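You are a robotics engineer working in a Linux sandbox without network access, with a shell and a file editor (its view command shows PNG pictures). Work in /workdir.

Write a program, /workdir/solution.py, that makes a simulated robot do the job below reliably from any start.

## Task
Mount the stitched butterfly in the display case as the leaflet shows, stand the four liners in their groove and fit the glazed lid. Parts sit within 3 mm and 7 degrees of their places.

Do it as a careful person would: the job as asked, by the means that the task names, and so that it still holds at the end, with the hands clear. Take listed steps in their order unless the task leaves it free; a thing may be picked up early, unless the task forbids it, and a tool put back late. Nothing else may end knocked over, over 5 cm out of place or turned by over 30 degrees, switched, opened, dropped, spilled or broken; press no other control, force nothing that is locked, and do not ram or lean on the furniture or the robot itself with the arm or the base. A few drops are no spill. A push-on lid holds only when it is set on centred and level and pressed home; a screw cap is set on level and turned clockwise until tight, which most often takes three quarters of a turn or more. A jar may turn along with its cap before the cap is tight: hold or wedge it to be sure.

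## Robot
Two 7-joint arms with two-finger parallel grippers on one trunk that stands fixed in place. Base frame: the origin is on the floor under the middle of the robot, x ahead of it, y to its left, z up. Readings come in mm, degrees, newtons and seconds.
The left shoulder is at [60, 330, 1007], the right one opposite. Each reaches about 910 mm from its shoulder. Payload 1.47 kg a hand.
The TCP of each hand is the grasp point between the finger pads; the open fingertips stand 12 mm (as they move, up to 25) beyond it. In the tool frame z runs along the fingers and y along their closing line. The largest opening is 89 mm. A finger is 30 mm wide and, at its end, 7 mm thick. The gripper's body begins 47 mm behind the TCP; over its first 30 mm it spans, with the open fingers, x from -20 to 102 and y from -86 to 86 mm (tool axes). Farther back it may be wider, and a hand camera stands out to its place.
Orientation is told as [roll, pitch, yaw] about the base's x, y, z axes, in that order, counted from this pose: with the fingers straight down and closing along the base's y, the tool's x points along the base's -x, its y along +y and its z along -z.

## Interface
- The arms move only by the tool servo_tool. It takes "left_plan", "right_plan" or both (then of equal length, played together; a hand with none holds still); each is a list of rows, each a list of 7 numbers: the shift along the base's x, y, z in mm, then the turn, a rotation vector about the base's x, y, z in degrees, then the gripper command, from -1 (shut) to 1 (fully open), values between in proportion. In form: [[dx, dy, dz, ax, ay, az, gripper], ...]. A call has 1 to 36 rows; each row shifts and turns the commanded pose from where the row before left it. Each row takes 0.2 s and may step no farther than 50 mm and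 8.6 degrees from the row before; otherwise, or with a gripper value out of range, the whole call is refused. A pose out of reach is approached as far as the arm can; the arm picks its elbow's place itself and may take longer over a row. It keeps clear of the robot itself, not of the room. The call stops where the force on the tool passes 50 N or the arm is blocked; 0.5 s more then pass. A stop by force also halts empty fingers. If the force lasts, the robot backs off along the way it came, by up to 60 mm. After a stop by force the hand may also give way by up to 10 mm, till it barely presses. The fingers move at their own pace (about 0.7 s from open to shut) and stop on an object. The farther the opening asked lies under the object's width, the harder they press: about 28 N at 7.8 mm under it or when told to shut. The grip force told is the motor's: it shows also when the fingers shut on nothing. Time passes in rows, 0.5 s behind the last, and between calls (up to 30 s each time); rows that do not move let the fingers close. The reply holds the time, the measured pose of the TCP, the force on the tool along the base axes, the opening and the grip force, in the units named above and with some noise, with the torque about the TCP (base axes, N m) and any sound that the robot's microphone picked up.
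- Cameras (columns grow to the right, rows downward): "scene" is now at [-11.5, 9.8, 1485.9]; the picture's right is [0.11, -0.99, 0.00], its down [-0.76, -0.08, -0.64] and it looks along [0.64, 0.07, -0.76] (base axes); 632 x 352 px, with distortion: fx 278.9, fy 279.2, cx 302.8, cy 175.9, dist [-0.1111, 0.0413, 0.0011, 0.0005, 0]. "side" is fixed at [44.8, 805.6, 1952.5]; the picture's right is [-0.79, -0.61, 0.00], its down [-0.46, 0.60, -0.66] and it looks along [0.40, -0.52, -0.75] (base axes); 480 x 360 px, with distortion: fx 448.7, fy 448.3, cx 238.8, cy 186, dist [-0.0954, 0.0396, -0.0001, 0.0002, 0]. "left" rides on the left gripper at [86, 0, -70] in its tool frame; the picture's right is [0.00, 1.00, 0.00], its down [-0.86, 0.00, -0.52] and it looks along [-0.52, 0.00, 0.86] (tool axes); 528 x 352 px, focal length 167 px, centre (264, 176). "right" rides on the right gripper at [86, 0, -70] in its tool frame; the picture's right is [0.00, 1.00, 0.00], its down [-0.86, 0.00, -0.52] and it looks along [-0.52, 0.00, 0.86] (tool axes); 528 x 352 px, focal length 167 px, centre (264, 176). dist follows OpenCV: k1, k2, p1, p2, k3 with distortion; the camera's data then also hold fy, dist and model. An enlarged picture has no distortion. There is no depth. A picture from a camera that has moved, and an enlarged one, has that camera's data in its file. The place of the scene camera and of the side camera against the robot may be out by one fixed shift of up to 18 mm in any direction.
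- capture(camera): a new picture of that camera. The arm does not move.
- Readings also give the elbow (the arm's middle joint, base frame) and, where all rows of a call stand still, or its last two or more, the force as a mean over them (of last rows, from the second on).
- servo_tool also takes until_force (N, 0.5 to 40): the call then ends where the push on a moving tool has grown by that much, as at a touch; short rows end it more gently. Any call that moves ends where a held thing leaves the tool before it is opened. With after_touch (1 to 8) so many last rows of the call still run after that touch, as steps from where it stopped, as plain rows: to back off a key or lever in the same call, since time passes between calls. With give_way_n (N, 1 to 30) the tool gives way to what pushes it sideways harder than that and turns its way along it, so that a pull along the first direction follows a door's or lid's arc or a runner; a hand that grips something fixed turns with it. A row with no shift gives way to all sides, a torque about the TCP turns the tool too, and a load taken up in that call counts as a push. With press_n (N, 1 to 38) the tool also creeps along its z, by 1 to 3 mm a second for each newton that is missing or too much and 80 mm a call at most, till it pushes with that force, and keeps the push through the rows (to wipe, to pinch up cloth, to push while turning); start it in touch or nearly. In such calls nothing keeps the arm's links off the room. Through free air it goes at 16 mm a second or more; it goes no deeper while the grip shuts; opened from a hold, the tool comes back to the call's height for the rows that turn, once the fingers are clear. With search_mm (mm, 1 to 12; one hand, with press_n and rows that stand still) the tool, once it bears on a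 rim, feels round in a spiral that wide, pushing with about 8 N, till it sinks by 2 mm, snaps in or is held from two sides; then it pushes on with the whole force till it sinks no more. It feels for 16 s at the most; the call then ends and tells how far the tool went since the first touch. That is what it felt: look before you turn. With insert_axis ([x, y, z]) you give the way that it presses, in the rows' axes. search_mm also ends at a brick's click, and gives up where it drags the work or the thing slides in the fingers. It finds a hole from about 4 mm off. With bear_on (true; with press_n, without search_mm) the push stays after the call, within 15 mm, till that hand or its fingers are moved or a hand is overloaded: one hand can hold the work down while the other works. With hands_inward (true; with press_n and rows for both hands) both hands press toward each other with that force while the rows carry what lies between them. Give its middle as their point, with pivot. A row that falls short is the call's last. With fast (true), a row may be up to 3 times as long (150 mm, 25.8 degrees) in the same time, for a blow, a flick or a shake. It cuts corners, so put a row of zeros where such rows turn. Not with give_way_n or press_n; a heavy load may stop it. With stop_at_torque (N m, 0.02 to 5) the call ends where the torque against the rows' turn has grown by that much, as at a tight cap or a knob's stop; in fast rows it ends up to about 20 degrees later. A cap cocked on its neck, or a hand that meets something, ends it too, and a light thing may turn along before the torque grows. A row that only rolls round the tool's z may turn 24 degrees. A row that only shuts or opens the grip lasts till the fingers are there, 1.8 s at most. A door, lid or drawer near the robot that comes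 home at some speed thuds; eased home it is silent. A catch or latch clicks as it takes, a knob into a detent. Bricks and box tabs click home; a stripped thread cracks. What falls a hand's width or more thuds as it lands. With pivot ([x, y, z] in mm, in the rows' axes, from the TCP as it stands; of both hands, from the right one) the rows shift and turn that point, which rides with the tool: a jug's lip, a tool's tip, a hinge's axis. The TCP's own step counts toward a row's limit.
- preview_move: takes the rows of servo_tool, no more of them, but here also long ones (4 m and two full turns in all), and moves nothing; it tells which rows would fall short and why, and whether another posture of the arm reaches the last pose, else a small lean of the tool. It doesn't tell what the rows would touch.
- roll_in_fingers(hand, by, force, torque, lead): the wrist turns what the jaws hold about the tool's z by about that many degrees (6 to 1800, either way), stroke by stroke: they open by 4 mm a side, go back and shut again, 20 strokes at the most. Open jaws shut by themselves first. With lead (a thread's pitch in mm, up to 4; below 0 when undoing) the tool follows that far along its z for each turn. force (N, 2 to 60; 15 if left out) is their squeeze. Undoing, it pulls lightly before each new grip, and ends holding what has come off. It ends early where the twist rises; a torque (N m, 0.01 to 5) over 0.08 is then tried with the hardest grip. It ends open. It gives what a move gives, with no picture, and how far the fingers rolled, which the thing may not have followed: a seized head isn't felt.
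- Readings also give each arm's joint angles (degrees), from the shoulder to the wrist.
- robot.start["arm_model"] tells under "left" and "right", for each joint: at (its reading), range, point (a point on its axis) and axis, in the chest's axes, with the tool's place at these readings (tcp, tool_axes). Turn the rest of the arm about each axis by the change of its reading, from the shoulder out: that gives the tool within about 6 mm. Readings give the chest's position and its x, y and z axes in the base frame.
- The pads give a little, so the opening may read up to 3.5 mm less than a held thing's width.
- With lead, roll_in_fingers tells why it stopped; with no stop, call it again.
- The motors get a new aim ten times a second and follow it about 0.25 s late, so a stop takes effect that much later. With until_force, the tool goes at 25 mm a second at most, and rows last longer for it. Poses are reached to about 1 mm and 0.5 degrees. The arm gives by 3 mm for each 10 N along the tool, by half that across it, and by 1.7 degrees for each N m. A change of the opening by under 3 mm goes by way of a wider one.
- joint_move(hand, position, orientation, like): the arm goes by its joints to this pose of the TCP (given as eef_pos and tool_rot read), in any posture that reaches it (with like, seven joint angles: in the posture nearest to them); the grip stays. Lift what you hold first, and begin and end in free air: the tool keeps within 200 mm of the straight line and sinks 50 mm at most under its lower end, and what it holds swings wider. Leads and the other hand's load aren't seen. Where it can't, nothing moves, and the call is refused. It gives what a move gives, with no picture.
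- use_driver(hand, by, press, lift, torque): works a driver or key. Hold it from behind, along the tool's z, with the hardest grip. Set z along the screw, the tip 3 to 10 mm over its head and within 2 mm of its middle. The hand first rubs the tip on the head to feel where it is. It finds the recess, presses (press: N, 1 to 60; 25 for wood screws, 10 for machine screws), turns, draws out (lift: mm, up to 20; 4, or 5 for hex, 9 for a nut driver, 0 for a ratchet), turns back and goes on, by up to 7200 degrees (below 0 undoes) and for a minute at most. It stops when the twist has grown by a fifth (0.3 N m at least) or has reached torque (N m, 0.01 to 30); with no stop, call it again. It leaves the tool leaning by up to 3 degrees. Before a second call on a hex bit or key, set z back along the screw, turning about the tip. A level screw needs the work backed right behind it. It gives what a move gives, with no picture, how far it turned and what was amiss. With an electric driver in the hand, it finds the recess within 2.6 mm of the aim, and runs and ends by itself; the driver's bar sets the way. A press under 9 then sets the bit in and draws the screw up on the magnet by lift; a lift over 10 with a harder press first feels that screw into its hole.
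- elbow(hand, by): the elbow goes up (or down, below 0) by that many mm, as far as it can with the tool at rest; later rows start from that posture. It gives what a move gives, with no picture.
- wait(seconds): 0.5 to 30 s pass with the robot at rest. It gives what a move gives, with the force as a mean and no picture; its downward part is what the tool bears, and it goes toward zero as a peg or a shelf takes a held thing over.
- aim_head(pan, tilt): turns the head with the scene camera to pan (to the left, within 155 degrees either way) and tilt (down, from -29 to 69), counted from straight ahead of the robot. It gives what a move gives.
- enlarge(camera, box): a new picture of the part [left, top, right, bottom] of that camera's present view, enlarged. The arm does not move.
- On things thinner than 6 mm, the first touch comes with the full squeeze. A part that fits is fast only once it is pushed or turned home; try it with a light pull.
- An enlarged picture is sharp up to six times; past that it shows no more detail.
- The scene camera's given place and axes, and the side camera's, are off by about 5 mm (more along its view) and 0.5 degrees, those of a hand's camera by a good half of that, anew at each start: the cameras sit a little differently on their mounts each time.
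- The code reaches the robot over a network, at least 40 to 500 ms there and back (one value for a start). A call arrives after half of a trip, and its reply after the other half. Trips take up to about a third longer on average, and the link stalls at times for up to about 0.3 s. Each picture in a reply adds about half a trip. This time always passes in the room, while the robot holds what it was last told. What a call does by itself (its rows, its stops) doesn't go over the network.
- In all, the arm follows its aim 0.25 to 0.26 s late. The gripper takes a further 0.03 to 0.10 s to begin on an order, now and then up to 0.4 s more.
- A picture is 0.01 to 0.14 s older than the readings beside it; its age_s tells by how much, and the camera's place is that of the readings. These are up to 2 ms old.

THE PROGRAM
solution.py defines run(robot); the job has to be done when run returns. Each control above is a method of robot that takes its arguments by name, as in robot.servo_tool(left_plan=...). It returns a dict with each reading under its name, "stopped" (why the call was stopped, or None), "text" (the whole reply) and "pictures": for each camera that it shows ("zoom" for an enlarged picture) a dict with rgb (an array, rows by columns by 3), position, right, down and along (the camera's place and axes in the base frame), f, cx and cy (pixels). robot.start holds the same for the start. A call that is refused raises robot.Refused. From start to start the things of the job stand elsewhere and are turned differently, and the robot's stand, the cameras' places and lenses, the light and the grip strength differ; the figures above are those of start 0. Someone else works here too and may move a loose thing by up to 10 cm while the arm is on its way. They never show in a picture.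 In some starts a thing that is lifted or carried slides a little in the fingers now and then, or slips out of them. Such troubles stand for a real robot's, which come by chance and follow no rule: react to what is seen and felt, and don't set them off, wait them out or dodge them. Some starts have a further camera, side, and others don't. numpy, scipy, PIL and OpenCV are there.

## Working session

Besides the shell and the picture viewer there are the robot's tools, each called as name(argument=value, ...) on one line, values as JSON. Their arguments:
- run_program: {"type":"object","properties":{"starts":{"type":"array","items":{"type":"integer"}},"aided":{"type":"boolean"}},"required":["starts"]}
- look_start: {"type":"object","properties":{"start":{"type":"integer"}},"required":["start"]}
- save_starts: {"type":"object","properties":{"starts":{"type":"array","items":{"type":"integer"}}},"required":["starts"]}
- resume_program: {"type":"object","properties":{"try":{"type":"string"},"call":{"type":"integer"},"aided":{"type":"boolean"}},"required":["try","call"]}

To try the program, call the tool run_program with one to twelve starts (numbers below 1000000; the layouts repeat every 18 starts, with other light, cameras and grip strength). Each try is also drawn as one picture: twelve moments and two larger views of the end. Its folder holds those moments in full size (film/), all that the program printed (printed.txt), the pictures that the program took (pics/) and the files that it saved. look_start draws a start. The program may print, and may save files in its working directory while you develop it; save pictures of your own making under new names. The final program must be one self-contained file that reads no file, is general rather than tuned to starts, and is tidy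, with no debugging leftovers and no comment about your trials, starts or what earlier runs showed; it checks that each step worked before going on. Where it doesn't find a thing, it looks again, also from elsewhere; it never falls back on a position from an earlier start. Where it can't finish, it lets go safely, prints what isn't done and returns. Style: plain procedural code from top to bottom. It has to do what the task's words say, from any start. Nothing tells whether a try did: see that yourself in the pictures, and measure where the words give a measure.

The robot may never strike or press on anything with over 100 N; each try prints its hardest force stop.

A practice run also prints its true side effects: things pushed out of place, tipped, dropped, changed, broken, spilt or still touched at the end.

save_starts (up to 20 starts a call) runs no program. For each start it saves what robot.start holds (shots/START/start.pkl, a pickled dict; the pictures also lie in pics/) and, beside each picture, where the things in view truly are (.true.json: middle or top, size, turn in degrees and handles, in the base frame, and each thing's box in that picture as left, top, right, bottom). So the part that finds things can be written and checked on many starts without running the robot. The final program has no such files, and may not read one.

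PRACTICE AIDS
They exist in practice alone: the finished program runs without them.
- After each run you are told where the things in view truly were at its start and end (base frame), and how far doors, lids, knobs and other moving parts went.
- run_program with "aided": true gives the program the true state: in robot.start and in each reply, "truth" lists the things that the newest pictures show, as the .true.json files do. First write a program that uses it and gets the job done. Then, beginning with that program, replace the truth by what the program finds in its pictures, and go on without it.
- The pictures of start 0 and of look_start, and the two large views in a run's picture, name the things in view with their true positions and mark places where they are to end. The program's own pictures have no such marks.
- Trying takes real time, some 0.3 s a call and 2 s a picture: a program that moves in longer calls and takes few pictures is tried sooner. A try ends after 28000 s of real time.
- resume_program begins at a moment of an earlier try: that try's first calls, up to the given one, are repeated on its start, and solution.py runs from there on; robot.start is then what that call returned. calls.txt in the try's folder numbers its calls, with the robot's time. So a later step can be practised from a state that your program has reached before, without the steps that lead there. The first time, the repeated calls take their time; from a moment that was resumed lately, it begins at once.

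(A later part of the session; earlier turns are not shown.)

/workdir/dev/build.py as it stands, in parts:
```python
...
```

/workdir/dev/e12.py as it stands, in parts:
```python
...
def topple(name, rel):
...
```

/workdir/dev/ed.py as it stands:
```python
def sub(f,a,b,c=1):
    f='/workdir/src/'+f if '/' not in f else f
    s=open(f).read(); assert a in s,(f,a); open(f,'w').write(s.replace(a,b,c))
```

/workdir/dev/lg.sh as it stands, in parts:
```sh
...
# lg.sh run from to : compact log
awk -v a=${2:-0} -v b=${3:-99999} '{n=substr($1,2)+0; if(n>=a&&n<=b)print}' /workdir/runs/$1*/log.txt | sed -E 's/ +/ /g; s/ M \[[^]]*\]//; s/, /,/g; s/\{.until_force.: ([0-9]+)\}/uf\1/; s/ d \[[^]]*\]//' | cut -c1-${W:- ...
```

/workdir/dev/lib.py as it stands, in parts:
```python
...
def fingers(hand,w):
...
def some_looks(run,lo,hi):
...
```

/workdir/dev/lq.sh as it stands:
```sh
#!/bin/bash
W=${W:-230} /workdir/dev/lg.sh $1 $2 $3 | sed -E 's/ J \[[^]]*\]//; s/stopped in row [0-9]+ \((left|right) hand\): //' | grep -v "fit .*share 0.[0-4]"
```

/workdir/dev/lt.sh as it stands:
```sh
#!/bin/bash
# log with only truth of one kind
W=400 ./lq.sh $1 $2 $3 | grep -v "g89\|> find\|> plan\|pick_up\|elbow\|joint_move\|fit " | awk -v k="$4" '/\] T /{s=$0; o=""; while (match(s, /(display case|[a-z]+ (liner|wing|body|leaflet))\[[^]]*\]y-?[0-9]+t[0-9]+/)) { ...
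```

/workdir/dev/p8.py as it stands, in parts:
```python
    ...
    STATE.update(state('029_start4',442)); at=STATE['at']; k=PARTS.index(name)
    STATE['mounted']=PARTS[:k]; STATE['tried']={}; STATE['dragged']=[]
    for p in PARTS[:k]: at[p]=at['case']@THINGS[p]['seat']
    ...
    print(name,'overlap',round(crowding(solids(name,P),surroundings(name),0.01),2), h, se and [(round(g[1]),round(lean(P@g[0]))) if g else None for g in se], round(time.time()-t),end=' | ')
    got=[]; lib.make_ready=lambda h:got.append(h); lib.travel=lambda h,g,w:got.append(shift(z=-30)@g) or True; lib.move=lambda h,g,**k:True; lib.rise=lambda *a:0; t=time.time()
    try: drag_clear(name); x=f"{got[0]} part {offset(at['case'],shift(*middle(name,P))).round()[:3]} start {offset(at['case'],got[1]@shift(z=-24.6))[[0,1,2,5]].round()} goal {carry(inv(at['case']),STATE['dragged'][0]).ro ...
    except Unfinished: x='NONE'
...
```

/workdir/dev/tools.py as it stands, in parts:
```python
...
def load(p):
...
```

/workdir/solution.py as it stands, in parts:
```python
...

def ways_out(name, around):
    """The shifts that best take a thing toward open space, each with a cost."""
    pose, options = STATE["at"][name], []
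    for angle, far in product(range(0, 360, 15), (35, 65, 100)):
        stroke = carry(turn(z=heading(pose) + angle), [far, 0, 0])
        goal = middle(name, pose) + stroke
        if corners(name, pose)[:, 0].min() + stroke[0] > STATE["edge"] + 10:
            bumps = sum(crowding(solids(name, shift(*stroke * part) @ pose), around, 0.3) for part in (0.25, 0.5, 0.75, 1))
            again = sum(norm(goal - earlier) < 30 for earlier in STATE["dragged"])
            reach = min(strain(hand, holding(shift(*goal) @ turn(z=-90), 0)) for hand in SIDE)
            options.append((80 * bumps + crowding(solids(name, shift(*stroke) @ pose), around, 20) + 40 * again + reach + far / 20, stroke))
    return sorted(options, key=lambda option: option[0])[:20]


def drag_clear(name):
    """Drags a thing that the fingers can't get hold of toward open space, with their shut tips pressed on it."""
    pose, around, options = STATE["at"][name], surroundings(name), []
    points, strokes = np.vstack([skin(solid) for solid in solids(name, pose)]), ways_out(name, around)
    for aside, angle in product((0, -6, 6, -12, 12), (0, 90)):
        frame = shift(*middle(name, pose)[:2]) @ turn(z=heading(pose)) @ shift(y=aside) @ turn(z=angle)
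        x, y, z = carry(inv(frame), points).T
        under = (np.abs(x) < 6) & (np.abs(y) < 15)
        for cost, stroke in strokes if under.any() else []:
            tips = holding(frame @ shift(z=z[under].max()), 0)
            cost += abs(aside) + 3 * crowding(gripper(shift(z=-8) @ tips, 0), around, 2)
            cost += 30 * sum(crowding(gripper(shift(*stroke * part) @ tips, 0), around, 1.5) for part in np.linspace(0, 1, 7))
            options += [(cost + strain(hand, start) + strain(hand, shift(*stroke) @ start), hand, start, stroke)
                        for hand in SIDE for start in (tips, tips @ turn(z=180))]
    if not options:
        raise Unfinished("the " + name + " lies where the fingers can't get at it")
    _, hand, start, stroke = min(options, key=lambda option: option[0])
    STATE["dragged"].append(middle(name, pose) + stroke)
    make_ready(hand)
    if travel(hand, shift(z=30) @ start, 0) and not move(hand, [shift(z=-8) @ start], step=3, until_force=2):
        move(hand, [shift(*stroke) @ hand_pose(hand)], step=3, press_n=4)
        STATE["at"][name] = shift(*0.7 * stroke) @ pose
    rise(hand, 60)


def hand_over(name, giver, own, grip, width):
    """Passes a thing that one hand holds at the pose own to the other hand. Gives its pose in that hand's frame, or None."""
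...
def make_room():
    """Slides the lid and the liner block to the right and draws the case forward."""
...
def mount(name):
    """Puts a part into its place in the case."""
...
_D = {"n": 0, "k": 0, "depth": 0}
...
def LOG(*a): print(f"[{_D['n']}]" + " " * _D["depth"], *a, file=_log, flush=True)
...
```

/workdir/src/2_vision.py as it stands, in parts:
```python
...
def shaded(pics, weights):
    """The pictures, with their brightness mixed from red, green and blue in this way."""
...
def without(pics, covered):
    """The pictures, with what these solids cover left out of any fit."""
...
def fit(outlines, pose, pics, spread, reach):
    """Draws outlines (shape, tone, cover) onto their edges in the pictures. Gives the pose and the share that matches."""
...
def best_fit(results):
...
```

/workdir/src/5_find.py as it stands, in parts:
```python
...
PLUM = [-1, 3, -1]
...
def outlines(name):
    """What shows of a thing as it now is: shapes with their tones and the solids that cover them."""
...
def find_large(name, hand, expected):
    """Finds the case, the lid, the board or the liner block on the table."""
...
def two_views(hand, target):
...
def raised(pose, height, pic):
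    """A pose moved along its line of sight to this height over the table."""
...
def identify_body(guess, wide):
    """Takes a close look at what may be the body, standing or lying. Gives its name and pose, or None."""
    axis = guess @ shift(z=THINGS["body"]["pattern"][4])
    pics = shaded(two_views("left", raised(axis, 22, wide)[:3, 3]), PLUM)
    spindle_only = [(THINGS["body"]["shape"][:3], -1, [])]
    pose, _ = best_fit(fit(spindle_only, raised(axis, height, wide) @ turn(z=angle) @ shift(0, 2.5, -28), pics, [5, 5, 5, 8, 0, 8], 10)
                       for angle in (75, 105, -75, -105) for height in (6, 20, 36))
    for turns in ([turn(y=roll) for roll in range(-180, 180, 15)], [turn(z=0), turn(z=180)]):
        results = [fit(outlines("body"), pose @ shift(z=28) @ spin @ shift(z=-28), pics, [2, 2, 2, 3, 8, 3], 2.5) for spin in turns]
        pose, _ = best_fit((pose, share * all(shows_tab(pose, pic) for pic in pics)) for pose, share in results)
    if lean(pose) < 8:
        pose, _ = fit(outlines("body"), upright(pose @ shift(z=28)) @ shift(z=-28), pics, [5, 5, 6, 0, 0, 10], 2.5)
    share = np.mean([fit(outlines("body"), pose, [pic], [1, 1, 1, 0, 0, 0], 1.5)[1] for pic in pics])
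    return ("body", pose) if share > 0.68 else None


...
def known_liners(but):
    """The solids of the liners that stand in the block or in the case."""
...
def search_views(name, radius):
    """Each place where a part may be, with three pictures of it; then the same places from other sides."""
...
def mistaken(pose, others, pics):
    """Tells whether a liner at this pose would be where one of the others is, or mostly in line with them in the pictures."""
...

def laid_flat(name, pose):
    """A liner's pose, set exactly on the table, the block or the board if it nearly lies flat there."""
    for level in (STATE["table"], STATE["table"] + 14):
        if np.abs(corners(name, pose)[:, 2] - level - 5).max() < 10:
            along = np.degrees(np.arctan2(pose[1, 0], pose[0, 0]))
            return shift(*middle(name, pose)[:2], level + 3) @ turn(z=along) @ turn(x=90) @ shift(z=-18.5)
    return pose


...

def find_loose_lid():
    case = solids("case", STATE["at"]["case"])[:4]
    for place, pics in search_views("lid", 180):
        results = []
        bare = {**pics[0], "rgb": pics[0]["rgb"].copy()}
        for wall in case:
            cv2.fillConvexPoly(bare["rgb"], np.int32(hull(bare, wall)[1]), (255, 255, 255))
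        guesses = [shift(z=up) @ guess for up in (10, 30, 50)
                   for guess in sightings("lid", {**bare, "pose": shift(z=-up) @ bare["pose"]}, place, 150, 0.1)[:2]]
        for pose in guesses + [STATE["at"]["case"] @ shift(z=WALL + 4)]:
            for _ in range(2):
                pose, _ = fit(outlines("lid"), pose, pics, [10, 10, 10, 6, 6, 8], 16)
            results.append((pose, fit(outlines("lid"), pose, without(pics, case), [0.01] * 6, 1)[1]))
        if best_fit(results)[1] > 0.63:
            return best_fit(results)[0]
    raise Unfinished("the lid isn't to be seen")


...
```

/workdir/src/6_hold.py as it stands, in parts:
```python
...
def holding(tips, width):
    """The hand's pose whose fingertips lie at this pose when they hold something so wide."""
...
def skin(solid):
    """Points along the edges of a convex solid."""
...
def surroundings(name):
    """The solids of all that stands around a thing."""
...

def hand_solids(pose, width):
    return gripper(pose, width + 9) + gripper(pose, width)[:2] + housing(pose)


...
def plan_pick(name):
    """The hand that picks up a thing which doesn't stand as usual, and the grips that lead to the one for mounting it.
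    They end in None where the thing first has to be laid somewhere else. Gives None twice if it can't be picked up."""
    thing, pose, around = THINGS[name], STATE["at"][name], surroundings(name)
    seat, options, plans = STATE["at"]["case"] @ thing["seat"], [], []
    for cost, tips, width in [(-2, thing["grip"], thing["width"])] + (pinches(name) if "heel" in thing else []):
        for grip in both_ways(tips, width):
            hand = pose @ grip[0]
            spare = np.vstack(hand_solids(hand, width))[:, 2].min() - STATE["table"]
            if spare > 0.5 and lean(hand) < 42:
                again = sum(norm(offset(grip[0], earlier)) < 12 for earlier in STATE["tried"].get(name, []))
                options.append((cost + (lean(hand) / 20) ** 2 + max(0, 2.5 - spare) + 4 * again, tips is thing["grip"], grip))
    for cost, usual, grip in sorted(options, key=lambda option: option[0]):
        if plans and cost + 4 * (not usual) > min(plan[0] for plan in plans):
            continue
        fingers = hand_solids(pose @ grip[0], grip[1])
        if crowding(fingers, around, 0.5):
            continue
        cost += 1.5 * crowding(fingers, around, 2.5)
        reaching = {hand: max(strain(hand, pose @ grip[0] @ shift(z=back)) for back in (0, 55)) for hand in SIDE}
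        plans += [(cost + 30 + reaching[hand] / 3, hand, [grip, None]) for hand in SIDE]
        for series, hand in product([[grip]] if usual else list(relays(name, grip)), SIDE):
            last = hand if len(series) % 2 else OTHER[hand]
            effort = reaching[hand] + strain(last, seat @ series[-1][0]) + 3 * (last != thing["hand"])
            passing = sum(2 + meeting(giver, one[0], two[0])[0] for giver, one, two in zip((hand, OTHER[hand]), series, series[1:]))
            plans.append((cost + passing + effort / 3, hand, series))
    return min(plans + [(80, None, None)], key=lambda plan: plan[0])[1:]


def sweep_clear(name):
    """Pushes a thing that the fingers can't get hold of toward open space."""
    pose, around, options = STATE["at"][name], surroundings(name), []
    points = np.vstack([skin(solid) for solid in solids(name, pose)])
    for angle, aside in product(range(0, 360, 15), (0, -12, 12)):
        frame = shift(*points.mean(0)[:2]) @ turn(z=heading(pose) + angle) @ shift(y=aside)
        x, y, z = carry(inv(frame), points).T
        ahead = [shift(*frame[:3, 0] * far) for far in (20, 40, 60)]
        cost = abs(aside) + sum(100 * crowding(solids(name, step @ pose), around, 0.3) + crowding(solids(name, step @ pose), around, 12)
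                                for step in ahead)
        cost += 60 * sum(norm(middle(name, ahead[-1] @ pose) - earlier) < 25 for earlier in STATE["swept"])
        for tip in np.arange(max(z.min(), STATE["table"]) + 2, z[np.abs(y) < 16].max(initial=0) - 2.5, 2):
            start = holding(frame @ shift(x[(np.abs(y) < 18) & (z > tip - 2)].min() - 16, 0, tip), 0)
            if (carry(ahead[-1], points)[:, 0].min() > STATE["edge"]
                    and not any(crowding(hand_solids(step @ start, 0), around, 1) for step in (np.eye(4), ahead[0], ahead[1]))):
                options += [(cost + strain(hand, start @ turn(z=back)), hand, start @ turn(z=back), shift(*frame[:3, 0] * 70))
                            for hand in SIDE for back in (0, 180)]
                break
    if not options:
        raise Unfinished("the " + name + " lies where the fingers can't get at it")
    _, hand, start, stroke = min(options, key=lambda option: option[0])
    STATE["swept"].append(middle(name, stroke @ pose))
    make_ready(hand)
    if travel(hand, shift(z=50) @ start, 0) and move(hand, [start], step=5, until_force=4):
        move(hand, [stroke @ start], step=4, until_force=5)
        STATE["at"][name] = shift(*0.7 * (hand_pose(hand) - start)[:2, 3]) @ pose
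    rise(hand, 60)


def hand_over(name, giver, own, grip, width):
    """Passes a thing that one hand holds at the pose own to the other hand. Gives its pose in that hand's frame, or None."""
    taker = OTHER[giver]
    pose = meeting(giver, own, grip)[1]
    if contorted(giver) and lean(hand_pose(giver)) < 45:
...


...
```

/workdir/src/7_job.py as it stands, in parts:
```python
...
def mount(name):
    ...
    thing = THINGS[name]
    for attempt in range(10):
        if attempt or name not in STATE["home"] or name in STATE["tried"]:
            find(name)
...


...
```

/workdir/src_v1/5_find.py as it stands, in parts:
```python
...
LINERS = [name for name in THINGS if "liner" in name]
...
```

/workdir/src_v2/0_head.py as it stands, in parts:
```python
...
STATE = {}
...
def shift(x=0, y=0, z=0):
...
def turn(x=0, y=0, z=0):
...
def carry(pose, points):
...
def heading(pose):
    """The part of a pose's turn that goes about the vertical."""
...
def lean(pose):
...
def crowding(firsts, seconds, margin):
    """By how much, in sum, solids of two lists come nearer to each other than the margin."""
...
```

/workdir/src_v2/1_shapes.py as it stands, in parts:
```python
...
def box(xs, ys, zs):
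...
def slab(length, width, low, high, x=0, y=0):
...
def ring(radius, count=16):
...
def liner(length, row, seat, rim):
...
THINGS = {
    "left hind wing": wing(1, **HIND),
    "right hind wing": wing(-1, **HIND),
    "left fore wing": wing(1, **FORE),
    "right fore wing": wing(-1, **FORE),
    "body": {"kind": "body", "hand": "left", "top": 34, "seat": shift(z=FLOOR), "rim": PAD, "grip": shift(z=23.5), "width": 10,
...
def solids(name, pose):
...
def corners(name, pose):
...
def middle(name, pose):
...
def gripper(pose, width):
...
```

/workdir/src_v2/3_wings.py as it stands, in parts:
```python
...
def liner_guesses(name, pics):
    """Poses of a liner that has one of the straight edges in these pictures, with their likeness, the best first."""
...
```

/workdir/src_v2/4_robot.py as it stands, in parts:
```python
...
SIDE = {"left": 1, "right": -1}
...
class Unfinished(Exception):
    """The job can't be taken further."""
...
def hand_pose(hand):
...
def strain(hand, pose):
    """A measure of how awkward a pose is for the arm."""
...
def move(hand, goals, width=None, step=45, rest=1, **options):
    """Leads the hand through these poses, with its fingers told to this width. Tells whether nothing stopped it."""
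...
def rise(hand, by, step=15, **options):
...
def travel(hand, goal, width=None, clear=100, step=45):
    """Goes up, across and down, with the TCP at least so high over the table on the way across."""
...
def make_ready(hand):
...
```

```bash
cd /workdir/dev; python3 - <<'E'
from ed import sub
s=open('../src/5_find.py').read()
a=s.index('def laid_flat'); b=s.index('def find_loose_lid')
s=s[:a]+'''def lying(name, pose, level):
    """A liner's pose, laid flat at this height over the table."""
    along = np.degrees(np.arctan2(pose[1, 0], pose[0, 0]))
    return shift(*middle(name, pose)[:2], STATE["table"] + level + 3) @ turn(z=along) @ turn(x=90) @ shift(z=-18.5)


def fit_liner(name, guess, pics):
    """Fits a loose liner near a guess. What nearly lies flat on the table, the block or the board is taken to do so."""
    length, pose = THINGS[name]["length"], guess @ shift(z=37) @ turn(x=180) if guess[2, 2] < 0 else guess
    upper = box((-length / 2, length / 2), [3 * np.sign(pose[2, 1])], (1, 36)) if lean(pose) > 50 else THINGS[name]["strip"]
    pose, share = fit([([slab(length, 6, 0.3, 36.7)], 0, []), ([upper], 0, [])], pose, pics, [5] * 6, 2.5)
    heights = corners(name, pose)[:, 2] - STATE["table"]
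    for level in (0, 14):
        if np.abs(heights - level - 5).max() < 10:
            pose = lying(name, pose, level)
    face = box((-length / 2, length / 2), [2], (0, 37))
    flat, flat_share = fit(outlines(name) + [([face], 0, [])], lying(name, guess, 0), pics, [5, 0, 5, 0, 5, 0], 6)
    return best_fit([(pose, share * (heights.min() > -7)), (flat, flat_share + 0.1)])


def find_loose_liner(name):
    for _, pics in search_views(name, 145):
        results, tried = [], []
        for guess, score in liner_guesses(name, pics):
            centre = middle(name, guess)
            if len(tried) > 4 or score < 0.7:
                break
            if all(norm(centre - spot) > 6 for spot in tried) and not mistaken(guess, known_liners(name), pics):
                tried.append(centre)
                pose, share = fit_liner(name, guess, shaded(pics, [-0.7, 0, 1.7]))
                results.append((pose, (share + score) / 2))
        if results and best_fit(results)[1] > 0.74:
            return best_fit(results)[0]
    raise Unfinished("the " + name + " isn't to be seen")


'''+s[b:]
open('../src/5_find.py','w').write(s)
E
cat > v19.py <<'E'
from lib import *
import lib,re
cv2.setNumThreads(1)
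jobs=[]
for run in sys.argv[2:]:
  txt=open(f'/workdir/runs/{run}/log.txt').read()
  for m in re.finditer(r'\[(\d+)\] *> find_loose_liner (\w+ liner)',txt):
    n=int(m[1]); e=re.search(r'\[(\d+)\] *(< find_loose_liner|UNFIN)',txt[m.end():]); end=int(e[1])
    tr=[t for k,l in re.findall(r'\[(\d+)\] *T (.*)',txt) if int(k)<=n+8 for t in re.findall(r'(?:long|short) liner(\[[^]]*\]y-?\d+t\d+)',l) if '763]' not in t][-1:]
    jobs.append((run,n,end,m[2],tr))
for run,n,end,name,tr in jobs[int(sys.argv[1])::2]:
    L=some_looks(run,n,end); STATE.update(pickle.load(open(f'/workdir/runs/{run}/state{n:03d}.pkl','rb'))); P=list(L.values()); o=''
    for k in range(0,len(P)-2,3):
        lib.search_views=lambda *a:[(None,P[k:k+3])]
        try: p=lib.find_loose_liner(name); o+=f" {middle(name,p).round().astype(int)}{lean(p):.0f}"
        except Unfinished: o+=' -'
    print(run,n,tr,o,flush=True)
E
export OMP_NUM_THREADS=1 OPENBLAS_NUM_THREADS=1; (timeout 560 python3 - 0 030_start2 030_start7 < v19.py > o0.txt 2>&1 &  timeout 560 python3 - 1 030_start2 030_start7 < v19.py > o1.txt 2>&1; wait); cat o0.txt o1.txt | sort -k1,1 -k2,2n | cut -c1-220
```

```text
030_start2 80 ['[647, -94, 743]y-91t90']  [647 -93 743]90 - - - - [647 -94 743]90 - - [647 -93 743]90
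030_start2 153 ['[647, -94, 743]y-91t90']  [655 -97 751]70
030_start2 162 ['[647, -94, 743]y-91t90']  [647 -93 743]90
030_start2 171 ['[647, -94, 743]y-91t90']  [647 -93 743]90
030_start2 181 ['[678, -78, 743]y-91t90']  [678 -77 743]90
030_start2 247 ['[445, -95, 743]y-92t90']  [444 -93 743]90 - - [444 -95 743]90 - [617 -96 763]1
030_start2 295 ['[445, -95, 743]y-92t90']  - - - [443 -95 743]90 - - - - - -
030_start2 373 ['[445, -95, 743]y-92t90']  - - - [443 -95 743]90 - - - - - - - - - - - -
030_start7 81 ['[699, -18, 743]y-99t90']  [700 -17 743]90
030_start7 93 ['[699, -18, 743]y-99t90']  [700 -17 743]90
030_start7 107 ['[699, -18, 743]y-99t90']  [700 -17 743]90
030_start7 121 ['[699, -18, 743]y-99t90']  [700 -17 743]90
030_start7 135 ['[699, -18, 743]y-99t90']  [700 -17 743]90
030_start7 150 ['[699, -18, 743]y-99t90']  [700 -17 743]90
030_start7 207 ['[438, 89, 751]y51t95']  - - - - - - - - - - - [439  88 752]93
030_start7 295 ['[438, 89, 751]y51t95']  [439  90 753]84
030_start7 307 ['[438, 89, 751]y51t95']  [439  90 753]87
030_start7 317 ['[438, 89, 751]y51t95']  [439  90 753]87
```

```bash
cd /workdir/dev; cat > v20.py <<'E'
from lib import *
import lib
run='030_start9'; L=some_looks(run,198,205); STATE.update(pickle.load(open(f'/workdir/runs/{run}/state198.pkl','rb')))
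STATE['at']['case']=shift(584.3,-109.3,740)@turn(z=-93)
g=shift(498,-77.2,740)@turn(z=-95)
lib.two_views=lambda h,t:[L[202],L[202]]
r=identify_body(g,L[200]); print(r and (middle('body',r[1]),lean(r[1])))
pics=shaded([L[202],L[204]],PLUM)
best=[]
for a in (0,180):
  for s in (90,-90):
    T=shift(488,-81,745)@turn(z=-3+a)@turn(y=s)@shift(0,2.5,-17)
    best.append(fit(outlines('body'),T,pics[:1],[0,3,3,5,0,0],4))
T,sh=best_fit(best); print(sh,middle('body',T),[fit(outlines('body'),T,[p],[1,1,1,0,0,0],1.5)[1] for p in pics],[fit(outlines('body'),T,[p],[1,1,1,0,0,0],1.5)[1] for p in without(pics,solids('case',STATE['at']['case'])[:4])])
E
python3 - < v20.py
```

```text
(array([501.68, -77.25, 754.64]), np.float64(29.871153384647197))
0.84375 [487.62 -79.64 745.  ] [np.float64(0.921875), np.float64(0.5753424657534246)] [np.float64(0.9333333333333333), np.float64(1.0)]
```

```bash
cd /workdir/dev; python3 - <<'E'
from ed import sub
sub('5_find.py','''                results.append((pose, (share + score) / 2))
        if results and best_fit(results)[1] > 0.74:''','''                results.append((pose, 0 if mistaken(pose, others, pics) else (share + score) / 2))
        if results and best_fit(results)[1] > 0.74:''')
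sub('5_find.py','''mistaken(guess, known_liners(name), pics)''','''mistaken(guess, others, pics)''')
sub('5_find.py','''        results, tried = [], []
''','''        others, results, tried = known_liners(name), [], []
''')
E
cat > v20.py <<'E'
from lib import *
import lib,re
run='030_start9'; txt=open(f'/workdir/runs/{run}/log.txt').read(); STATE.update(pickle.load(open(f'/workdir/runs/{run}/state198.pkl','rb')))
STATE['at']['case']=shift(584.3,-109.3,740)@turn(z=-93); L=some_looks(run,198,460); wide=None
calls=re.findall(r'\[(\d+)\] *> identify_body \(([-\d.]+),([-\d.]+),[\d.]+\|([-\d.]+)',txt); ends=[int(k) for k in re.findall(r'\[(\d+)\] *> (?:identify_body)',txt)]
own=set()
for n,x,y,a in calls:
    n=int(n)
    if n<199: continue
    ks=[k for k in L if k>n][:2]; w=max(k for k in L if k<=n and k not in own); own|=set(ks)
    g=shift(float(x),float(y),740)@turn(z=float(a))
    if norm(g[:2,3]-[584,-109])>140: continue
    lib.two_views=lambda h,t:without([L[k] for k in ks],solids('case',STATE['at']['case'])[:4])
    r=identify_body(g,L[w]); print(n,x,y,r and (middle('body',r[1]).round(),round(lean(r[1]))),flush=True)
E
timeout 500 python3 - < v20.py
```

```text
200 498.0 -77.2 (array([488., -80., 745.]), 89)
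204 502.0 -199.2 None
208 644.0 -127.2 (array([ 650., -120.,  743.]), 0)
214 512.0 -61.2 None
218 506.0 -133.2 None
222 504.0 -175.2 None
228 500.0 -81.2 (array([488., -80., 745.]), 89)
246 496.4 -64.8 (array([488., -80., 745.]), 89)
256 532.4 -16.8 None
260 510.4 -54.8 None
286 548.0 -18.5 None
306 648.9 -76.4 None
320 508.9 -108.4 None
350 575.9 10.3 None
366 508.1 -200.3 None
376 552.1 -20.3 None
380 528.1 -196.3 None
384 596.1 -200.3 None
390 610.1 -36.3 None
394 520.1 -228.3 None
444 512.1 -94.2 (array([505., -90., 757.]), 29)
450 516.1 -220.2 None
```

```bash
cd /workdir/dev; python3 - <<'E'
from ed import sub
sub('5_find.py','''    pics = shaded(two_views("left", raised(axis, 22, wide)[:3, 3]), PLUM)
''','''    whole = shaded(two_views("left", raised(axis, 22, wide)[:3, 3]), PLUM)
    pics = without(whole, solids("case", STATE["at"]["case"])[:4])
''')
sub('5_find.py','''1.5)[1] for pic in pics])
    return ("body", pose)''','''1.5)[1] for pic in whole])
    return ("body", pose)''')
E
sed -i "s/lambda h,t:without(\[L\[k\] for k in ks\].*/lambda h,t:[L[k] for k in ks]/" v20.py; timeout 500 python3 - < v20.py | grep -v None
cat dropper.py > e13.py; sed -n '/^def topple/,/^    LOG("DROP", name)/p' e12.py | sed -n '/^def topple/,$p' >> e13.py; cat >> e13.py <<'E'
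_D["cap"] = 1100
try:
    make_room()
    k = min((676, 672, 631, 625), key=lambda v: abs(v - STATE["home"]["case"][0, 3]))
    side = lambda a, out, z, tilt, along=0: turn(z=a) @ shift(along, out, z) @ turn(x=tilt)
    P = {676: [side(0, 105, 2, 20), side(180, 98, 2, 20), None, side(-90, 120, 2, 20, 15)],
         672: [None, side(180, 120, 2, 20), side(-90, 112, 2, 20, 30), side(-90, 124, 2, 20, 20)],
         631: [None, side(180, 108, 2, 20), side(-50, 190, 2, 20), side(-90, 110, 2, 15)],
         625: [side(-60, 200, 2, 20), None, side(-90, 116, 2, 20, -20), side(-90, 170, 16, -20, 70)]}[k]
    for n, rel in zip(LINERS, P):
        if rel is not None: topple(n, rel)
        mount(n)
except Unfinished as e: LOG("UNFINISHED", e); print("UNFINISHED", e)
E
python3 build.py exp e13.py; python3 -m py_compile ../solution.py e13.py
```

```text
200 498.0 -77.2 (array([488., -80., 745.]), 89)
228 500.0 -81.2 (array([488., -80., 745.]), 89)
246 496.4 -64.8 (array([488., -80., 745.]), 89)
```

run_program(starts=[2,4,7,9], aided=true)

```text
start 2: the program ran to its end; ended at 531 s after 310 calls; force stops 0; side effects: none; picture: runs/031_start2/film.png
truly, at the start (base frame, mm): display case middle [676.0, -83.0, 756.0], turned -91.0 degrees; hind wing middle [662.0, 185.0, 750.0], turned 25.0 degrees; fore wing middle [563.0, 115.0, 759.0], turned -92.0 degrees; hind wing middle [475.0, 235.0, 755.0], turned -92.0 degrees; fore wing middle [566.0, 217.0, 759.0], turned -92.0 degrees; butterfly body middle [657.0, 99.0, 757.0], turned 146.0 degrees; long liner middle [562.0, -85.0, 763.0], turned -90.0 degrees; long liner middle [526.0, -85.0, 763.0], turned -90.0 degrees; short liner middle [490.0, -85.0, 763.0], turned -90.0 degrees; short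 liner middle [454.0, -85.0, 763.0], turned -90.0 degrees; glazed lid middle [576.0, -390.0, 754.0], turned -93.0 degrees; wing board middle [519.0, 167.0, 747.0], turned -92.0 degrees; liner block middle [508.0, -85.0, 747.0], turned -90.0 degrees; embroidery hoop middle [754.0, 188.0, 744.0], turned -20.0 degrees; lint roller middle [710.0, 410.0, 766.0], turned -85.0 degrees
truly, at the end (base frame, mm): display case middle [550.0, -85.0, 756.0], turned -91.0 degrees; hind wing middle [662.0, 185.0, 750.0], turned 25.0 degrees; fore wing middle [563.0, 115.0, 759.0], turned -92.0 degrees; hind wing middle [475.0, 235.0, 755.0], turned -92.0 degrees; fore wing middle [566.0, 217.0, 759.0], turned -92.0 degrees; butterfly body middle [657.0, 99.0, 757.0], turned 146.0 degrees; long liner middle [617.0, -86.0, 763.0], turned 89.0 degrees; long liner middle [483.0, -83.0, 763.0], turned -91.0 degrees; short liner middle [553.0, -3.0, 763.0], turned -1.0 degrees; short liner middle [518.0, -197.0, 748.0], turned -1.0 degrees; glazed lid middle [523.0, -537.0, 754.0], turned -93.0 degrees; liner block middle [506.0, -312.0, 747.0], turned -90.0 degrees; butterfly leaflet middle [880.0, -85.0, 873.0], turned -90.0 degrees; wing board middle [519.0, 167.0, 747.0], turned -92.0 degrees; lint roller middle [710.0, 410.0, 766.0], turned -85.0 degrees; wool pressing mat middle [840.0, -520.0, 746.0], turned -90.0 degrees
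UNFINISHED the right liner lies where the fingers can't get at it
calls 310 real 567 sim 531.1 mounted 3

start 4: the program ran to its end; ended at 905 s after 465 calls; force stops 0; side effects: none; picture: runs/031_start4/film.png
truly, at the start (base frame, mm): display case middle [672.0, -53.0, 756.0], turned -88.0 degrees; hind wing middle [491.0, 133.0, 755.0], turned -95.0 degrees; fore wing middle [656.0, 137.0, 753.0], turned 168.0 degrees; hind wing middle [503.0, 265.0, 755.0], turned -95.0 degrees; fore wing middle [593.0, 242.0, 759.0], turned -95.0 degrees; butterfly body middle [500.0, 199.0, 763.0], turned -95.0 degrees; long liner middle [562.0, -35.0, 763.0], turned -90.0 degrees; long liner middle [526.0, -35.0, 763.0], turned -90.0 degrees; short liner middle [490.0, -35.0, 763.0], turned -90.0 degrees; short liner middle [454.0, -35.0, 763.0], turned -90.0 degrees; glazed lid middle [562.0, -374.0, 754.0], turned -97.0 degrees; wing board middle [543.0, 195.0, 747.0], turned -95.0 degrees; liner block middle [508.0, -35.0, 747.0], turned -90.0 degrees; butterfly leaflet middle [880.0, -35.0, 873.0], turned -90.0 degrees; linen square middle [843.0, -473.0, 753.0]; wool pressing mat middle [840.0, -470.0, 746.0], turned -90.0 degrees
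truly, at the end (base frame, mm): display case middle [577.0, -57.0, 756.0], turned -90.0 degrees; hind wing middle [491.0, 133.0, 755.0], turned -95.0 degrees; fore wing middle [656.0, 137.0, 753.0], turned 168.0 degrees; hind wing middle [503.0, 265.0, 755.0], turned -95.0 degrees; fore wing middle [593.0, 242.0, 759.0], turned -95.0 degrees; butterfly body middle [500.0, 199.0, 763.0], turned -95.0 degrees; long liner middle [644.0, -57.0, 763.0], turned -90.0 degrees; long liner middle [510.0, -56.0, 763.0], turned 90.0 degrees; short liner middle [577.0, 25.0, 763.0], turned 180.0 degrees; short liner middle [578.0, -139.0, 763.0], turned 0.0 degrees; glazed lid middle [511.0, -511.0, 754.0], turned -97.0 degrees; liner block middle [504.0, -312.0, 747.0], turned -90.0 degrees; butterfly leaflet middle [880.0, -35.0, 873.0], turned -90.0 degrees; wing board middle [543.0, 195.0, 747.0], turned -95.0 degrees; embroidery hoop middle [754.0, 238.0, 744.0], turned -20.0 degrees; wool pressing mat middle [840.0, -470.0, 746.0], turned -90.0 degrees
calls 465 real 857 sim 903.2 mounted 4

start 7: the program ran to its end; ended at 682 s after 385 calls; force stops 0; side effects: none; picture: runs/031_start7/film.png
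truly, at the start (base frame, mm): display case middle [631.0, 4.0, 756.0], turned -94.0 degrees; hind wing middle [441.0, 174.0, 755.0], turned -81.0 degrees; fore wing middle [619.0, 234.0, 753.0], turned -148.0 degrees; hind wing middle [421.0, 304.0, 755.0], turned -81.0 degrees; fore wing middle [515.0, 304.0, 759.0], turned -81.0 degrees; butterfly body middle [435.0, 240.0, 763.0], turned -81.0 degrees; long liner middle [512.0, 15.0, 763.0], turned -90.0 degrees; long liner middle [476.0, 15.0, 763.0], turned -90.0 degrees; short liner middle [440.0, 15.0, 763.0], turned -90.0 degrees; short liner middle [404.0, 15.0, 763.0], turned -90.0 degrees; glazed lid middle [507.0, -248.0, 754.0], turned 104.0 degrees; liner block middle [458.0, 15.0, 747.0], turned -90.0 degrees; wing board middle [477.0, 246.0, 747.0], turned -81.0 degrees; butterfly leaflet middle [830.0, 15.0, 873.0], turned -90.0 degrees; embroidery hoop middle [704.0, 288.0, 744.0], turned -20.0 degrees
truly, at the end (base frame, mm): display case middle [595.0, -2.0, 756.0], turned -95.0 degrees; hind wing middle [441.0, 179.0, 755.0], turned -81.0 degrees; fore wing middle [619.0, 234.0, 753.0], turned -148.0 degrees; hind wing middle [421.0, 309.0, 755.0], turned -81.0 degrees; fore wing middle [515.0, 308.0, 759.0], turned -81.0 degrees; butterfly body middle [435.0, 245.0, 763.0], turned -81.0 degrees; long liner middle [662.0, -7.0, 763.0], turned -95.0 degrees; long liner middle [528.0, 3.0, 763.0], turned 86.0 degrees; short liner middle [602.0, 79.0, 763.0], turned -4.0 degrees; short liner middle [485.0, -158.0, 743.0], turned -6.0 degrees; glazed lid middle [495.0, -476.0, 754.0], turned 100.0 degrees; liner block middle [477.0, -271.0, 747.0], turned -96.0 degrees; butterfly leaflet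 middle [840.0, 18.0, 873.0], turned -88.0 degrees; wing board middle [477.0, 251.0, 747.0], turned -81.0 degrees; wool pressing mat middle [790.0, -420.0, 746.0], turned -90.0 degrees; linen square middle [793.0, -423.0, 753.0]
UNFINISHED the right liner doesn't go in
calls 385 real 696 sim 681.9 mounted 3

start 9: the program ran to its end; ended at 800 s after 502 calls; force stops 0; side effects: none; picture: runs/031_start9/film.png
truly, at the start (base frame, mm): display case middle [625.0, -63.0, 756.0], turned -88.0 degrees; hind wing middle [449.0, 141.0, 755.0], turned -91.0 degrees; fore wing middle [612.0, 134.0, 753.0], turned 3.0 degrees; hind wing middle [452.0, 273.0, 755.0], turned -91.0 degrees; fore wing middle [544.0, 256.0, 759.0], turned -91.0 degrees; butterfly body middle [454.0, 207.0, 763.0], turned -91.0 degrees; long liner middle [510.0, -35.0, 763.0], turned -89.0 degrees; long liner middle [474.0, -36.0, 763.0], turned -89.0 degrees; short liner middle [438.0, -36.0, 763.0], turned -89.0 degrees; short liner middle [402.0, -37.0, 763.0], turned -89.0 degrees; glazed lid middle [467.0, -296.0, 754.0], turned -93.0 degrees; wing board middle [497.0, 206.0, 747.0], turned -91.0 degrees; liner block middle [456.0, -36.0, 747.0], turned -89.0 degrees; embroidery hoop middle [704.0, 238.0, 744.0], turned -20.0 degrees; linen square middle [793.0, -473.0, 753.0]; wool pressing mat middle [790.0, -470.0, 746.0], turned -90.0 degrees
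truly, at the end (base frame, mm): display case middle [567.0, -71.0, 756.0], turned -87.0 degrees; hind wing middle [449.0, 141.0, 755.0], turned -91.0 degrees; fore wing middle [612.0, 134.0, 753.0], turned 3.0 degrees; hind wing middle [452.0, 273.0, 755.0], turned -91.0 degrees; fore wing middle [544.0, 256.0, 759.0], turned -91.0 degrees; butterfly body middle [454.0, 207.0, 763.0], turned -91.0 degrees; long liner middle [634.0, -68.0, 763.0], turned 93.0 degrees; long liner middle [500.0, -74.0, 763.0], turned -87.0 degrees; short liner middle [571.0, -153.0, 763.0], turned -177.0 degrees; short liner middle [563.0, 11.0, 763.0], turned -177.0 degrees; glazed lid middle [467.0, -516.0, 754.0], turned -93.0 degrees; liner block middle [419.0, -313.0, 747.0], turned -77.0 degrees; butterfly leaflet middle [832.0, -34.0, 873.0], turned -89.0 degrees; wing board middle [497.0, 206.0, 747.0], turned -91.0 degrees; lint roller middle [660.0, 460.0, 766.0], turned -85.0 degrees; wool pressing mat middle [790.0, -470.0, 746.0], turned -90.0 degrees
calls 502 real 801 sim 799.0 mounted 4
```

```bash
cd /workdir/dev; for s in 2 7; do n=$(grep "DROP right" ../runs/031_start$s/log.txt | sed -E 's/^\[([0-9]+)\].*/\1/'); ./lt.sh 031_start$s $n 999 "short liner" | sed -E 's/short liner\[[0-9]+,[-0-9]+,763\]y-?[0-9]+t[0-9]+//' | grep -v "^\[[0-9]*\] \. [lr] [0-9]* \[[^]]*\] g[0-9]* (\|> take_hold\|> sweep" | cut -c1-120; echo; done; grep -o "^\[[0-9]*\]\|butterfly leaflet\[[^]]*\]" ../runs/031_start7/log.txt | grep -B1 leaflet | grep -v "^--" | paste - -
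```

```text
[270] DROP right liner
[270] > mount right liner
[272] T  display case[550,-88,756]y-91t0  short liner[528,-199,753]y-1t52
[276] < find_loose_liner (527.2,-212.6,741.0|179.2,44.9) 
[276] < plan_pick [None,None] 
[278] . r 11 [ -1.1 -1.3 -49.4] g0 uf4 (604.9,-213.7,782.4|-0.8,0.2) F [-0.2,-0.3,0.0] w 0.1 22.4
[279] . r 19 [-68.5 2. -1.7] g0 uf5 (537.9,-211.9,779.8|-0.8,0.3) F [-0.7,0.2,0.1] w 0.1 23.1
[282] T  display case[550,-86,756]y-91t0  short liner[517,-197,751]y-1t63
[286] < find_loose_liner (515.7,-213.4,744.0|179.0,62.4) 
[286] < plan_pick [None,None] 
[288] . r 12 [ -2.2 -0.8 -51. ] g0 uf4 (434.7,-208.9,780.1|-1.1,0.1) F [0.4,-0.7,0.6] w 0.1 23.0
[289] . r 20 [72.2 0.1 0.1] g0 uf5 (506.9,-208.5,779.5|-0.6,0.3) F [0.3,0.4,-0.8] w 0.1 23.0
[292] T  display case[550,-85,756]y-91t0  short liner[517,-197,750]y-1t64
[296] < find_loose_liner (516.1,-213.8,743.9|-0.5,64.0) 
[296] < plan_pick [None,None] 
[300] . l 12 [ 0.7 -1.2 -50.4] g0 uf4 (442.4,-217.9,782.3|-165.3,0.1) F [-0.6,-0.1,0.0] w 0.1 20.4
[301] . l 19 [66.7 18.8 -1.2] g0 uf5 (510.0,-198.4,780.2|-165.7,0.2) F [-0.2,-0.4,1.4] w 0.1 20.1
[306] T   short liner[518,-197,748]y-1t72
[310] < find_loose_liner (516.8,-214.3,739.8|178.6,59.1) 
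[310] < plan_pick [None,None] 
[310] UNFINISHED the right liner lies where the fingers can't get at it

[270] DROP right liner
[270] > mount right liner
[272] T  display case[595,-2,756]y-95t0  short liner[584,-107,757]y-5t26
[276] < find_loose_liner (583.8,-114.3,741.2|-4.7,25.1) 
[276] < plan_pick [None,None] 
[279] . r 12 [ -0. -0.2 -50. ] g0 uf4 (662.7,-124.5,767.5|-4.7,0.1) F [-0.5,-0.1,-0.3] w 0.0 12.0
[280] . r 19 [-70.2 5.4 -0.6] g0 uf5 (592.9,-119.4,769.6|-4.7,0.3) F [0.9,-0.4,2.7] w 0.0 12.4
[283] T  short liner[524,-112,743]y-5t90
[287] < find_loose_liner (522.5,-129.8,743.0|173.8,90.0) 
[287] < plan_pick [None,None] 
[289] . r 11 [ 0.2 -0.1 -49.5] g0 uf4 (454.1,-74.4,766.5|-36.2,0.1) F [-0.1,0.0,-0.8] w 0.1 17.0
[290] . r 19 [ 55.8 -41.1 0.1] g0 uf5 (508.6,-116.3,766.7|-36.3,0.1) F [-0.4,-0.2,-0.9] w 0.1 16.4
[293] T  short liner[585,-126,743]y-4t90
[297] < find_loose_liner (584.3,-144.8,743.0|175.8,90.0) 
[297] < plan_pick [None,None] 
[299] . r 11 [ 1.1 0.8 -49.1] g0 uf4 (665.1,-131.5,767.6|-4.3,0.1) F [0.4,-0.2,0.2] w 0.0 16.0
[300] . r 19 [-70.5 4.4 -1. ] g0 uf5 (595.5,-127.5,765.6|-4.3,0.4) F [0.0,0.6,-0.1] w 0.0 16.2
[303] T  short liner[525,-122,743]y-4t90
[307] < find_loose_liner (527.2,-102.7,743.0|-5.3,90.0) 
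[307] < plan_pick [None,None] 
[309] . r 11 [ 0.5 -0.7 -49.6] g0 uf4 (604.6,-128.9,767.0|-5.3,0.2) F [-0.2,0.2,0.2] w 0.0 15.6
[310] . r 19 [-70.1 7. -0.4] g0 uf5 (533.9,-121.7,766.7|-5.4,0.2) F [0.3,0.6,-1.0] w 0.0 15.8
[313] T  short liner[464,-115,743]y-5t90
[317] < find_loose_liner (462.5,-132.6,743.0|174.2,90.0) 
[317] < plan_pick [None,None] 
[319] . r 11 [ -0.3 0.1 -49.1] g0 uf4 (427.1,-68.5,767.5|-50.7,0.2) F [0.2,0.3,-0.6] w 0.1 17.1
[320] . r 19 [ 44.1 -54.1 -0.9] g0 uf5 (470.8,-123.2,765.3|-51.2,0.4) F [-0.7,-0.4,0.4] w 0.1 16.5
[323] T  short liner[485,-158,743]y-6t90
[327] < find_loose_liner (487.4,-139.2,743.0|-6.1,90.0) 
[327] < plan_pick [left,[[(65.0,22.5,18.5|-90.0,90.0),37.00],[(0.0,0.0,52.7|-90.0,0.0),6]]] 
[331] . l 8 [ 0.2 -0.8 -26. ] g46 uf5 (550.2,-164.9,777.6|-96.1,0.1) F [-0.3,-0.3,0.2] w 46.2 0.0 TOUCH
[332] < take_hold False 
[340] < find_loose_liner (487.5,-139.3,743.0|-6.2,90.0) 
[340] < plan_pick [left,[[(65.0,22.5,18.5|-90.0,90.0),37.00],[(0.0,0.0,52.7|-90.0,0.0),6]]] 
[344] . l 8 [ 0.7 -0.4 -26.5] g46 uf5 (549.7,-165.2,777.5|-96.3,0.2) F [0.3,0.0,0.1] w 46.2 0.0 TOUCH
[345] < take_hold False 
[353] < find_loose_liner (483.4,-176.1,743.0|173.7,90.0) 
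[353] < plan_pick [left,[[(-63.0,22.5,18.5|90.0,90.0),37.00],[(0.0,0.0,52.7|-90.0,0.0),6]]] 
[357] . l 8 [ -0. -0.4 -27.9] g46 uf5 (548.2,-165.6,777.3|-96.4,0.1) F [-0.8,1.9,1.9] w 46.2 0.1 TOUCH
[358] < take_hold False 
[366] < find_loose_liner (487.0,-139.1,743.0|-6.2,90.0) 
[366] < plan_pick [left,[[(58.9,25.9,18.5|-75.0,90.0),37.00],[(0.0,0.0,52.7|-90.0,0.0),6]]] 
[371] . l 8 [ 6.9 -0.8 -25.2] g46 uf5 (540.9,-163.6,780.6|-96.2,15.2) F [0.3,1.1,1.5] w 46.2 0.1 TOUCH
[372] < take_hold False 
[380] < find_loose_liner (487.6,-139.2,743.0|-6.4,90.0) 
[380] < plan_pick [right,[[(65.0,22.5,18.5|90.0,90.0),37.00],[(0.0,0.0,52.7|-90.0,0.0),6]]] 
[384] . r 8 [ 0.2 -0.3 -26.5] g46 uf5 (550.2,-164.7,777.2|83.9,0.4) F [-0.2,-1.0,1.8] w 46.2 0.0 TOUCH
[385] < take_hold False 
[385] UNFINISHED the right liner doesn't go in

[12]	butterfly leaflet[830, 15, 873]
[198]	butterfly leaflet[833, 16, 873]
[215]	butterfly leaflet[840, 18, 873]
```

```bash
cd /workdir/dev; python3 - <<'E'
from ed import sub
s=open('../src/6_hold.py').read()
a=s.index('def sweep_clear'); b=s.index('def hand_over')
s=s[:a]+'''def ways_out(name, around):
    """The pushes that best take a thing toward open space: a cost, the heading and the distance."""
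    pose, options = STATE["at"][name], []
    for angle, far in product(heading(pose) + np.arange(0, 360, 15), (35, 70, 105, 140)):
        way = [shift(*carry(turn(z=angle), [part * far, 0, 0])) @ pose for part in (0.25, 0.5, 0.75, 1)]
        goal = middle(name, way[-1])
        if corners(name, way[-1])[:, 0].min() > STATE["edge"] + 10:
            cost = 80 * sum(crowding(solids(name, step), around, 0.3) for step in way) + crowding(solids(name, way[-1]), around, 20)
            cost += 50 * sum(norm(goal - earlier) < 30 for earlier in STATE["swept"]) + far / 20 + overreach(goal + ring(80)) / 2
            options.append((cost + min(strain(hand, holding(shift(*goal) @ turn(z=-90), 0)) for hand in SIDE), angle, far))
    return sorted(options)[:40]


def sweep_clear(name):
    """Pushes a thing that the fingers can't get hold of toward open space, with the broad or the narrow side of the shut fingers."""
    pose, around, options = STATE["at"][name], surroundings(name), []
    points = np.vstack([skin(solid) for solid in solids(name, pose)])
    for (cost, angle, far), aside, (turned, deep, wide) in product(ways_out(name, around), (0, -6, 6, -12, 12), ((0, 7, 16), (90, 16, 6))):
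        frame = shift(*points.mean(0)[:2]) @ turn(z=angle) @ shift(y=aside)
        x, y, z = carry(inv(frame), points).T
        top, stroke = z[np.abs(y) < wide].max(initial=0), frame[:3, 0] * (far + 9)
        for tip in np.arange(max(z.min(), STATE["table"]) + 2, top - 2.5, 3):
            start = holding(frame @ shift(x[(np.abs(y) < wide + 4) & (z > tip - 2)].min() - deep - 9, 0, tip) @ turn(z=turned), 0)
            if not any(crowding(gripper(shift(*stroke * part) @ start, 0), around, 2) for part in np.linspace(0, 1, 6)):
                cost += abs(aside) + turned / 20 + 3 * max(0, 8 - top + tip)
                options += [(cost + strain(hand, way) + strain(hand, shift(*stroke) @ way) + overreach(np.vstack(hand_solids(way, 0))),
                             hand, way, stroke) for hand in SIDE for way in (start, start @ turn(z=180))]
                break
    if not options:
        raise Unfinished("the " + name + " lies where the fingers can't get at it")
    _, hand, start, stroke = min(options, key=lambda option: option[0])
    STATE["swept"] += [middle(name, pose), middle(name, pose) + stroke]
    make_ready(hand)
    if travel(hand, shift(z=50) @ start, 0) and move(hand, [start], step=5, until_force=4):
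        move(hand, [shift(*stroke) @ start], step=4.5, until_force=5)
        STATE["at"][name] = shift(*0.8 * (hand_pose(hand) - start)[:2, 3]) @ pose
    rise(hand, 60)
    for other in ("case", "block" if name in LINERS else "board"):
        with suppress(Unfinished):
            find_large(other, hand, STATE["at"].get(other, pose)[:3, 3])


'''+s[b:]
open('../src/6_hold.py','w').write(s)
sub('6_hold.py','''def hand_solids(pose, width):''','''def overreach(points):
    """How far these points go into the space behind the case's first place, where the leaflet stands."""
    return max(0, points[:, 0].max() - STATE["home"]["case"][0, 3] - 130)


def hand_solids(pose, width):''')
sub('6_hold.py','''        cost += 1.5 * crowding(fingers, around, 2.5)
''','''        cost += 1.5 * crowding(fingers, around, 2.5) + overreach(np.vstack(fingers))
''')
sub('7_job.py','''    for attempt in range(10):
        if attempt or''','''    for attempt in range(14):
        if attempt or''')
s=open('p8.py').read()
s=s.replace("STATE['dragged']=[]","STATE['swept']=[]").replace("drag_clear","sweep_clear").replace("STATE['dragged'][0]","STATE['swept'][1]").replace("shift(z=-30)","shift(z=-50)").replace("lib.move=lambda h,g,**k:True","lib.move=lambda h,g,**k:False; lib.find_large=lambda *a:0")
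s=s.replace('T=((','T=(("right liner",shift(128,-25,2)@turn(z=90)@turn(x=-55)),("right liner",shift(134,45,3)@turn(z=90)@turn(x=-90)),(')
open('p8.py','w').write(s)
E
python3 - < p8.py | cut -c1-160; cd ../shots; for s in 0 1 2 5 7 9 15 17; do python3 - <<E
import json,glob
t=json.load(open(glob.glob('$s/pics/*scene.true.json')[0])); t=t if isinstance(t,list) else t.get('things',t)
print($s,[(x['name'][-7:],x.get('centre'),x.get('size')) for x in t if 'leaflet' in x['name'] or 'display' in x['name']])
E
done
```

```text
right liner overlap 0.01 None None 0 | right part [113. -25.  13.] start [ 119. -104.   17.   90.] goal [113. 124.  13.] 2
right liner overlap 0.01 right [(37, 0), (6, 90)] 0 | right part [116.  45.   3.] start [106. 127.   2. 105.] goal [136. -31.   3.] 0
far liner overlap 0 None None 0 | right part [ -0. 100.   3.] start [101. 101.   2.  -0.] goal [-44. 100.   3.] 0
far liner overlap 0 None None 1 | right part [10. 93. 17.] start [111.  99.   2.  -0.] goal [-34.  93.  17.] 2
left liner overlap 0 None None 0 | left part [   0. -100.    3.] start [ -79. -100.    2.    0.] goal [  44. -100.    3.] 1
left liner overlap 0 None None 1 | right part [104.   0.  18.] start [104. -88.  29.  -0.] goal [104. 149.  18.] 2
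right liner overlap 0.01 None None 0 | right part [110. -15.  15.] start [ 110. -103.   12.   -0.] goal [110. 134.  15.] 2
left liner overlap 0 None None 0 | left part [-77.  -0.  29.] start [-61.   0.  34.  -0.] goal [-226.   -0.   29.] 2
far liner overlap 0.02 None None 0 | right part [-0. 62. 29.] start [-23.  38.  34.  45.] goal [ 81. 142.  29.] 2
left liner overlap 0.03 None None 0 | NONE 3
body overlap 0.03 left [(55, 0), (8, 100), (10, 80)] 1 | left part [-92.  -2.   4.] start [-112.   50.    2.   -0.] goal [ -92. -151.    4.] 1
left hind wing overlap 0 right [(5, 0), (35, 180)] 0 | left part [-115.   -1.   10.] start [-118.   43.    2.  -89.] goal [-114. -150.   10.] 1
left hind wing overlap 0.03 right [(5, 0), (35, 180)] 1 | left part [-60.  34.  24.] start [-62.  55.  28. -74.] goal [-48.  -9.  24.] 1
[217.36 -68.94   0.     0.     0.    -2.15] [-256.78  -33.13    0.      0.      0.     -4.6 ] -187.91911643731385
0 [('ay case', [782.0, 17.0, 756.0], [190.0, 160.0, 32.0])]
1 [('ay case', [737.0, -51.0, 756.0], [190.0, 160.0, 32.0])]
2 [('ay case', [676.0, -83.0, 756.0], [190.0, 160.0, 32.0])]
5 [('ay case', [623.0, -95.0, 756.0], [190.0, 160.0, 32.0])]
7 [('ay case', [631.0, 4.0, 756.0], [190.0, 160.0, 32.0]), ('leaflet', [830.0, 15.0, 873.0], [420.0, 193.0, 265.0])]
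9 [('ay case', [625.0, -63.0, 756.0], [190.0, 160.0, 32.0])]
15 [('ay case', [572.0, 121.0, 756.0], [190.0, 160.0, 32.0]), ('leaflet', [780.0, 117.0, 873.0], [420.0, 193.0, 265.0])]
17 [('ay case', [580.0, 3.0, 756.0], [190.0, 160.0, 32.0]), ('leaflet', [780.0, 15.0, 873.0], [420.0, 193.0, 265.0])]
```

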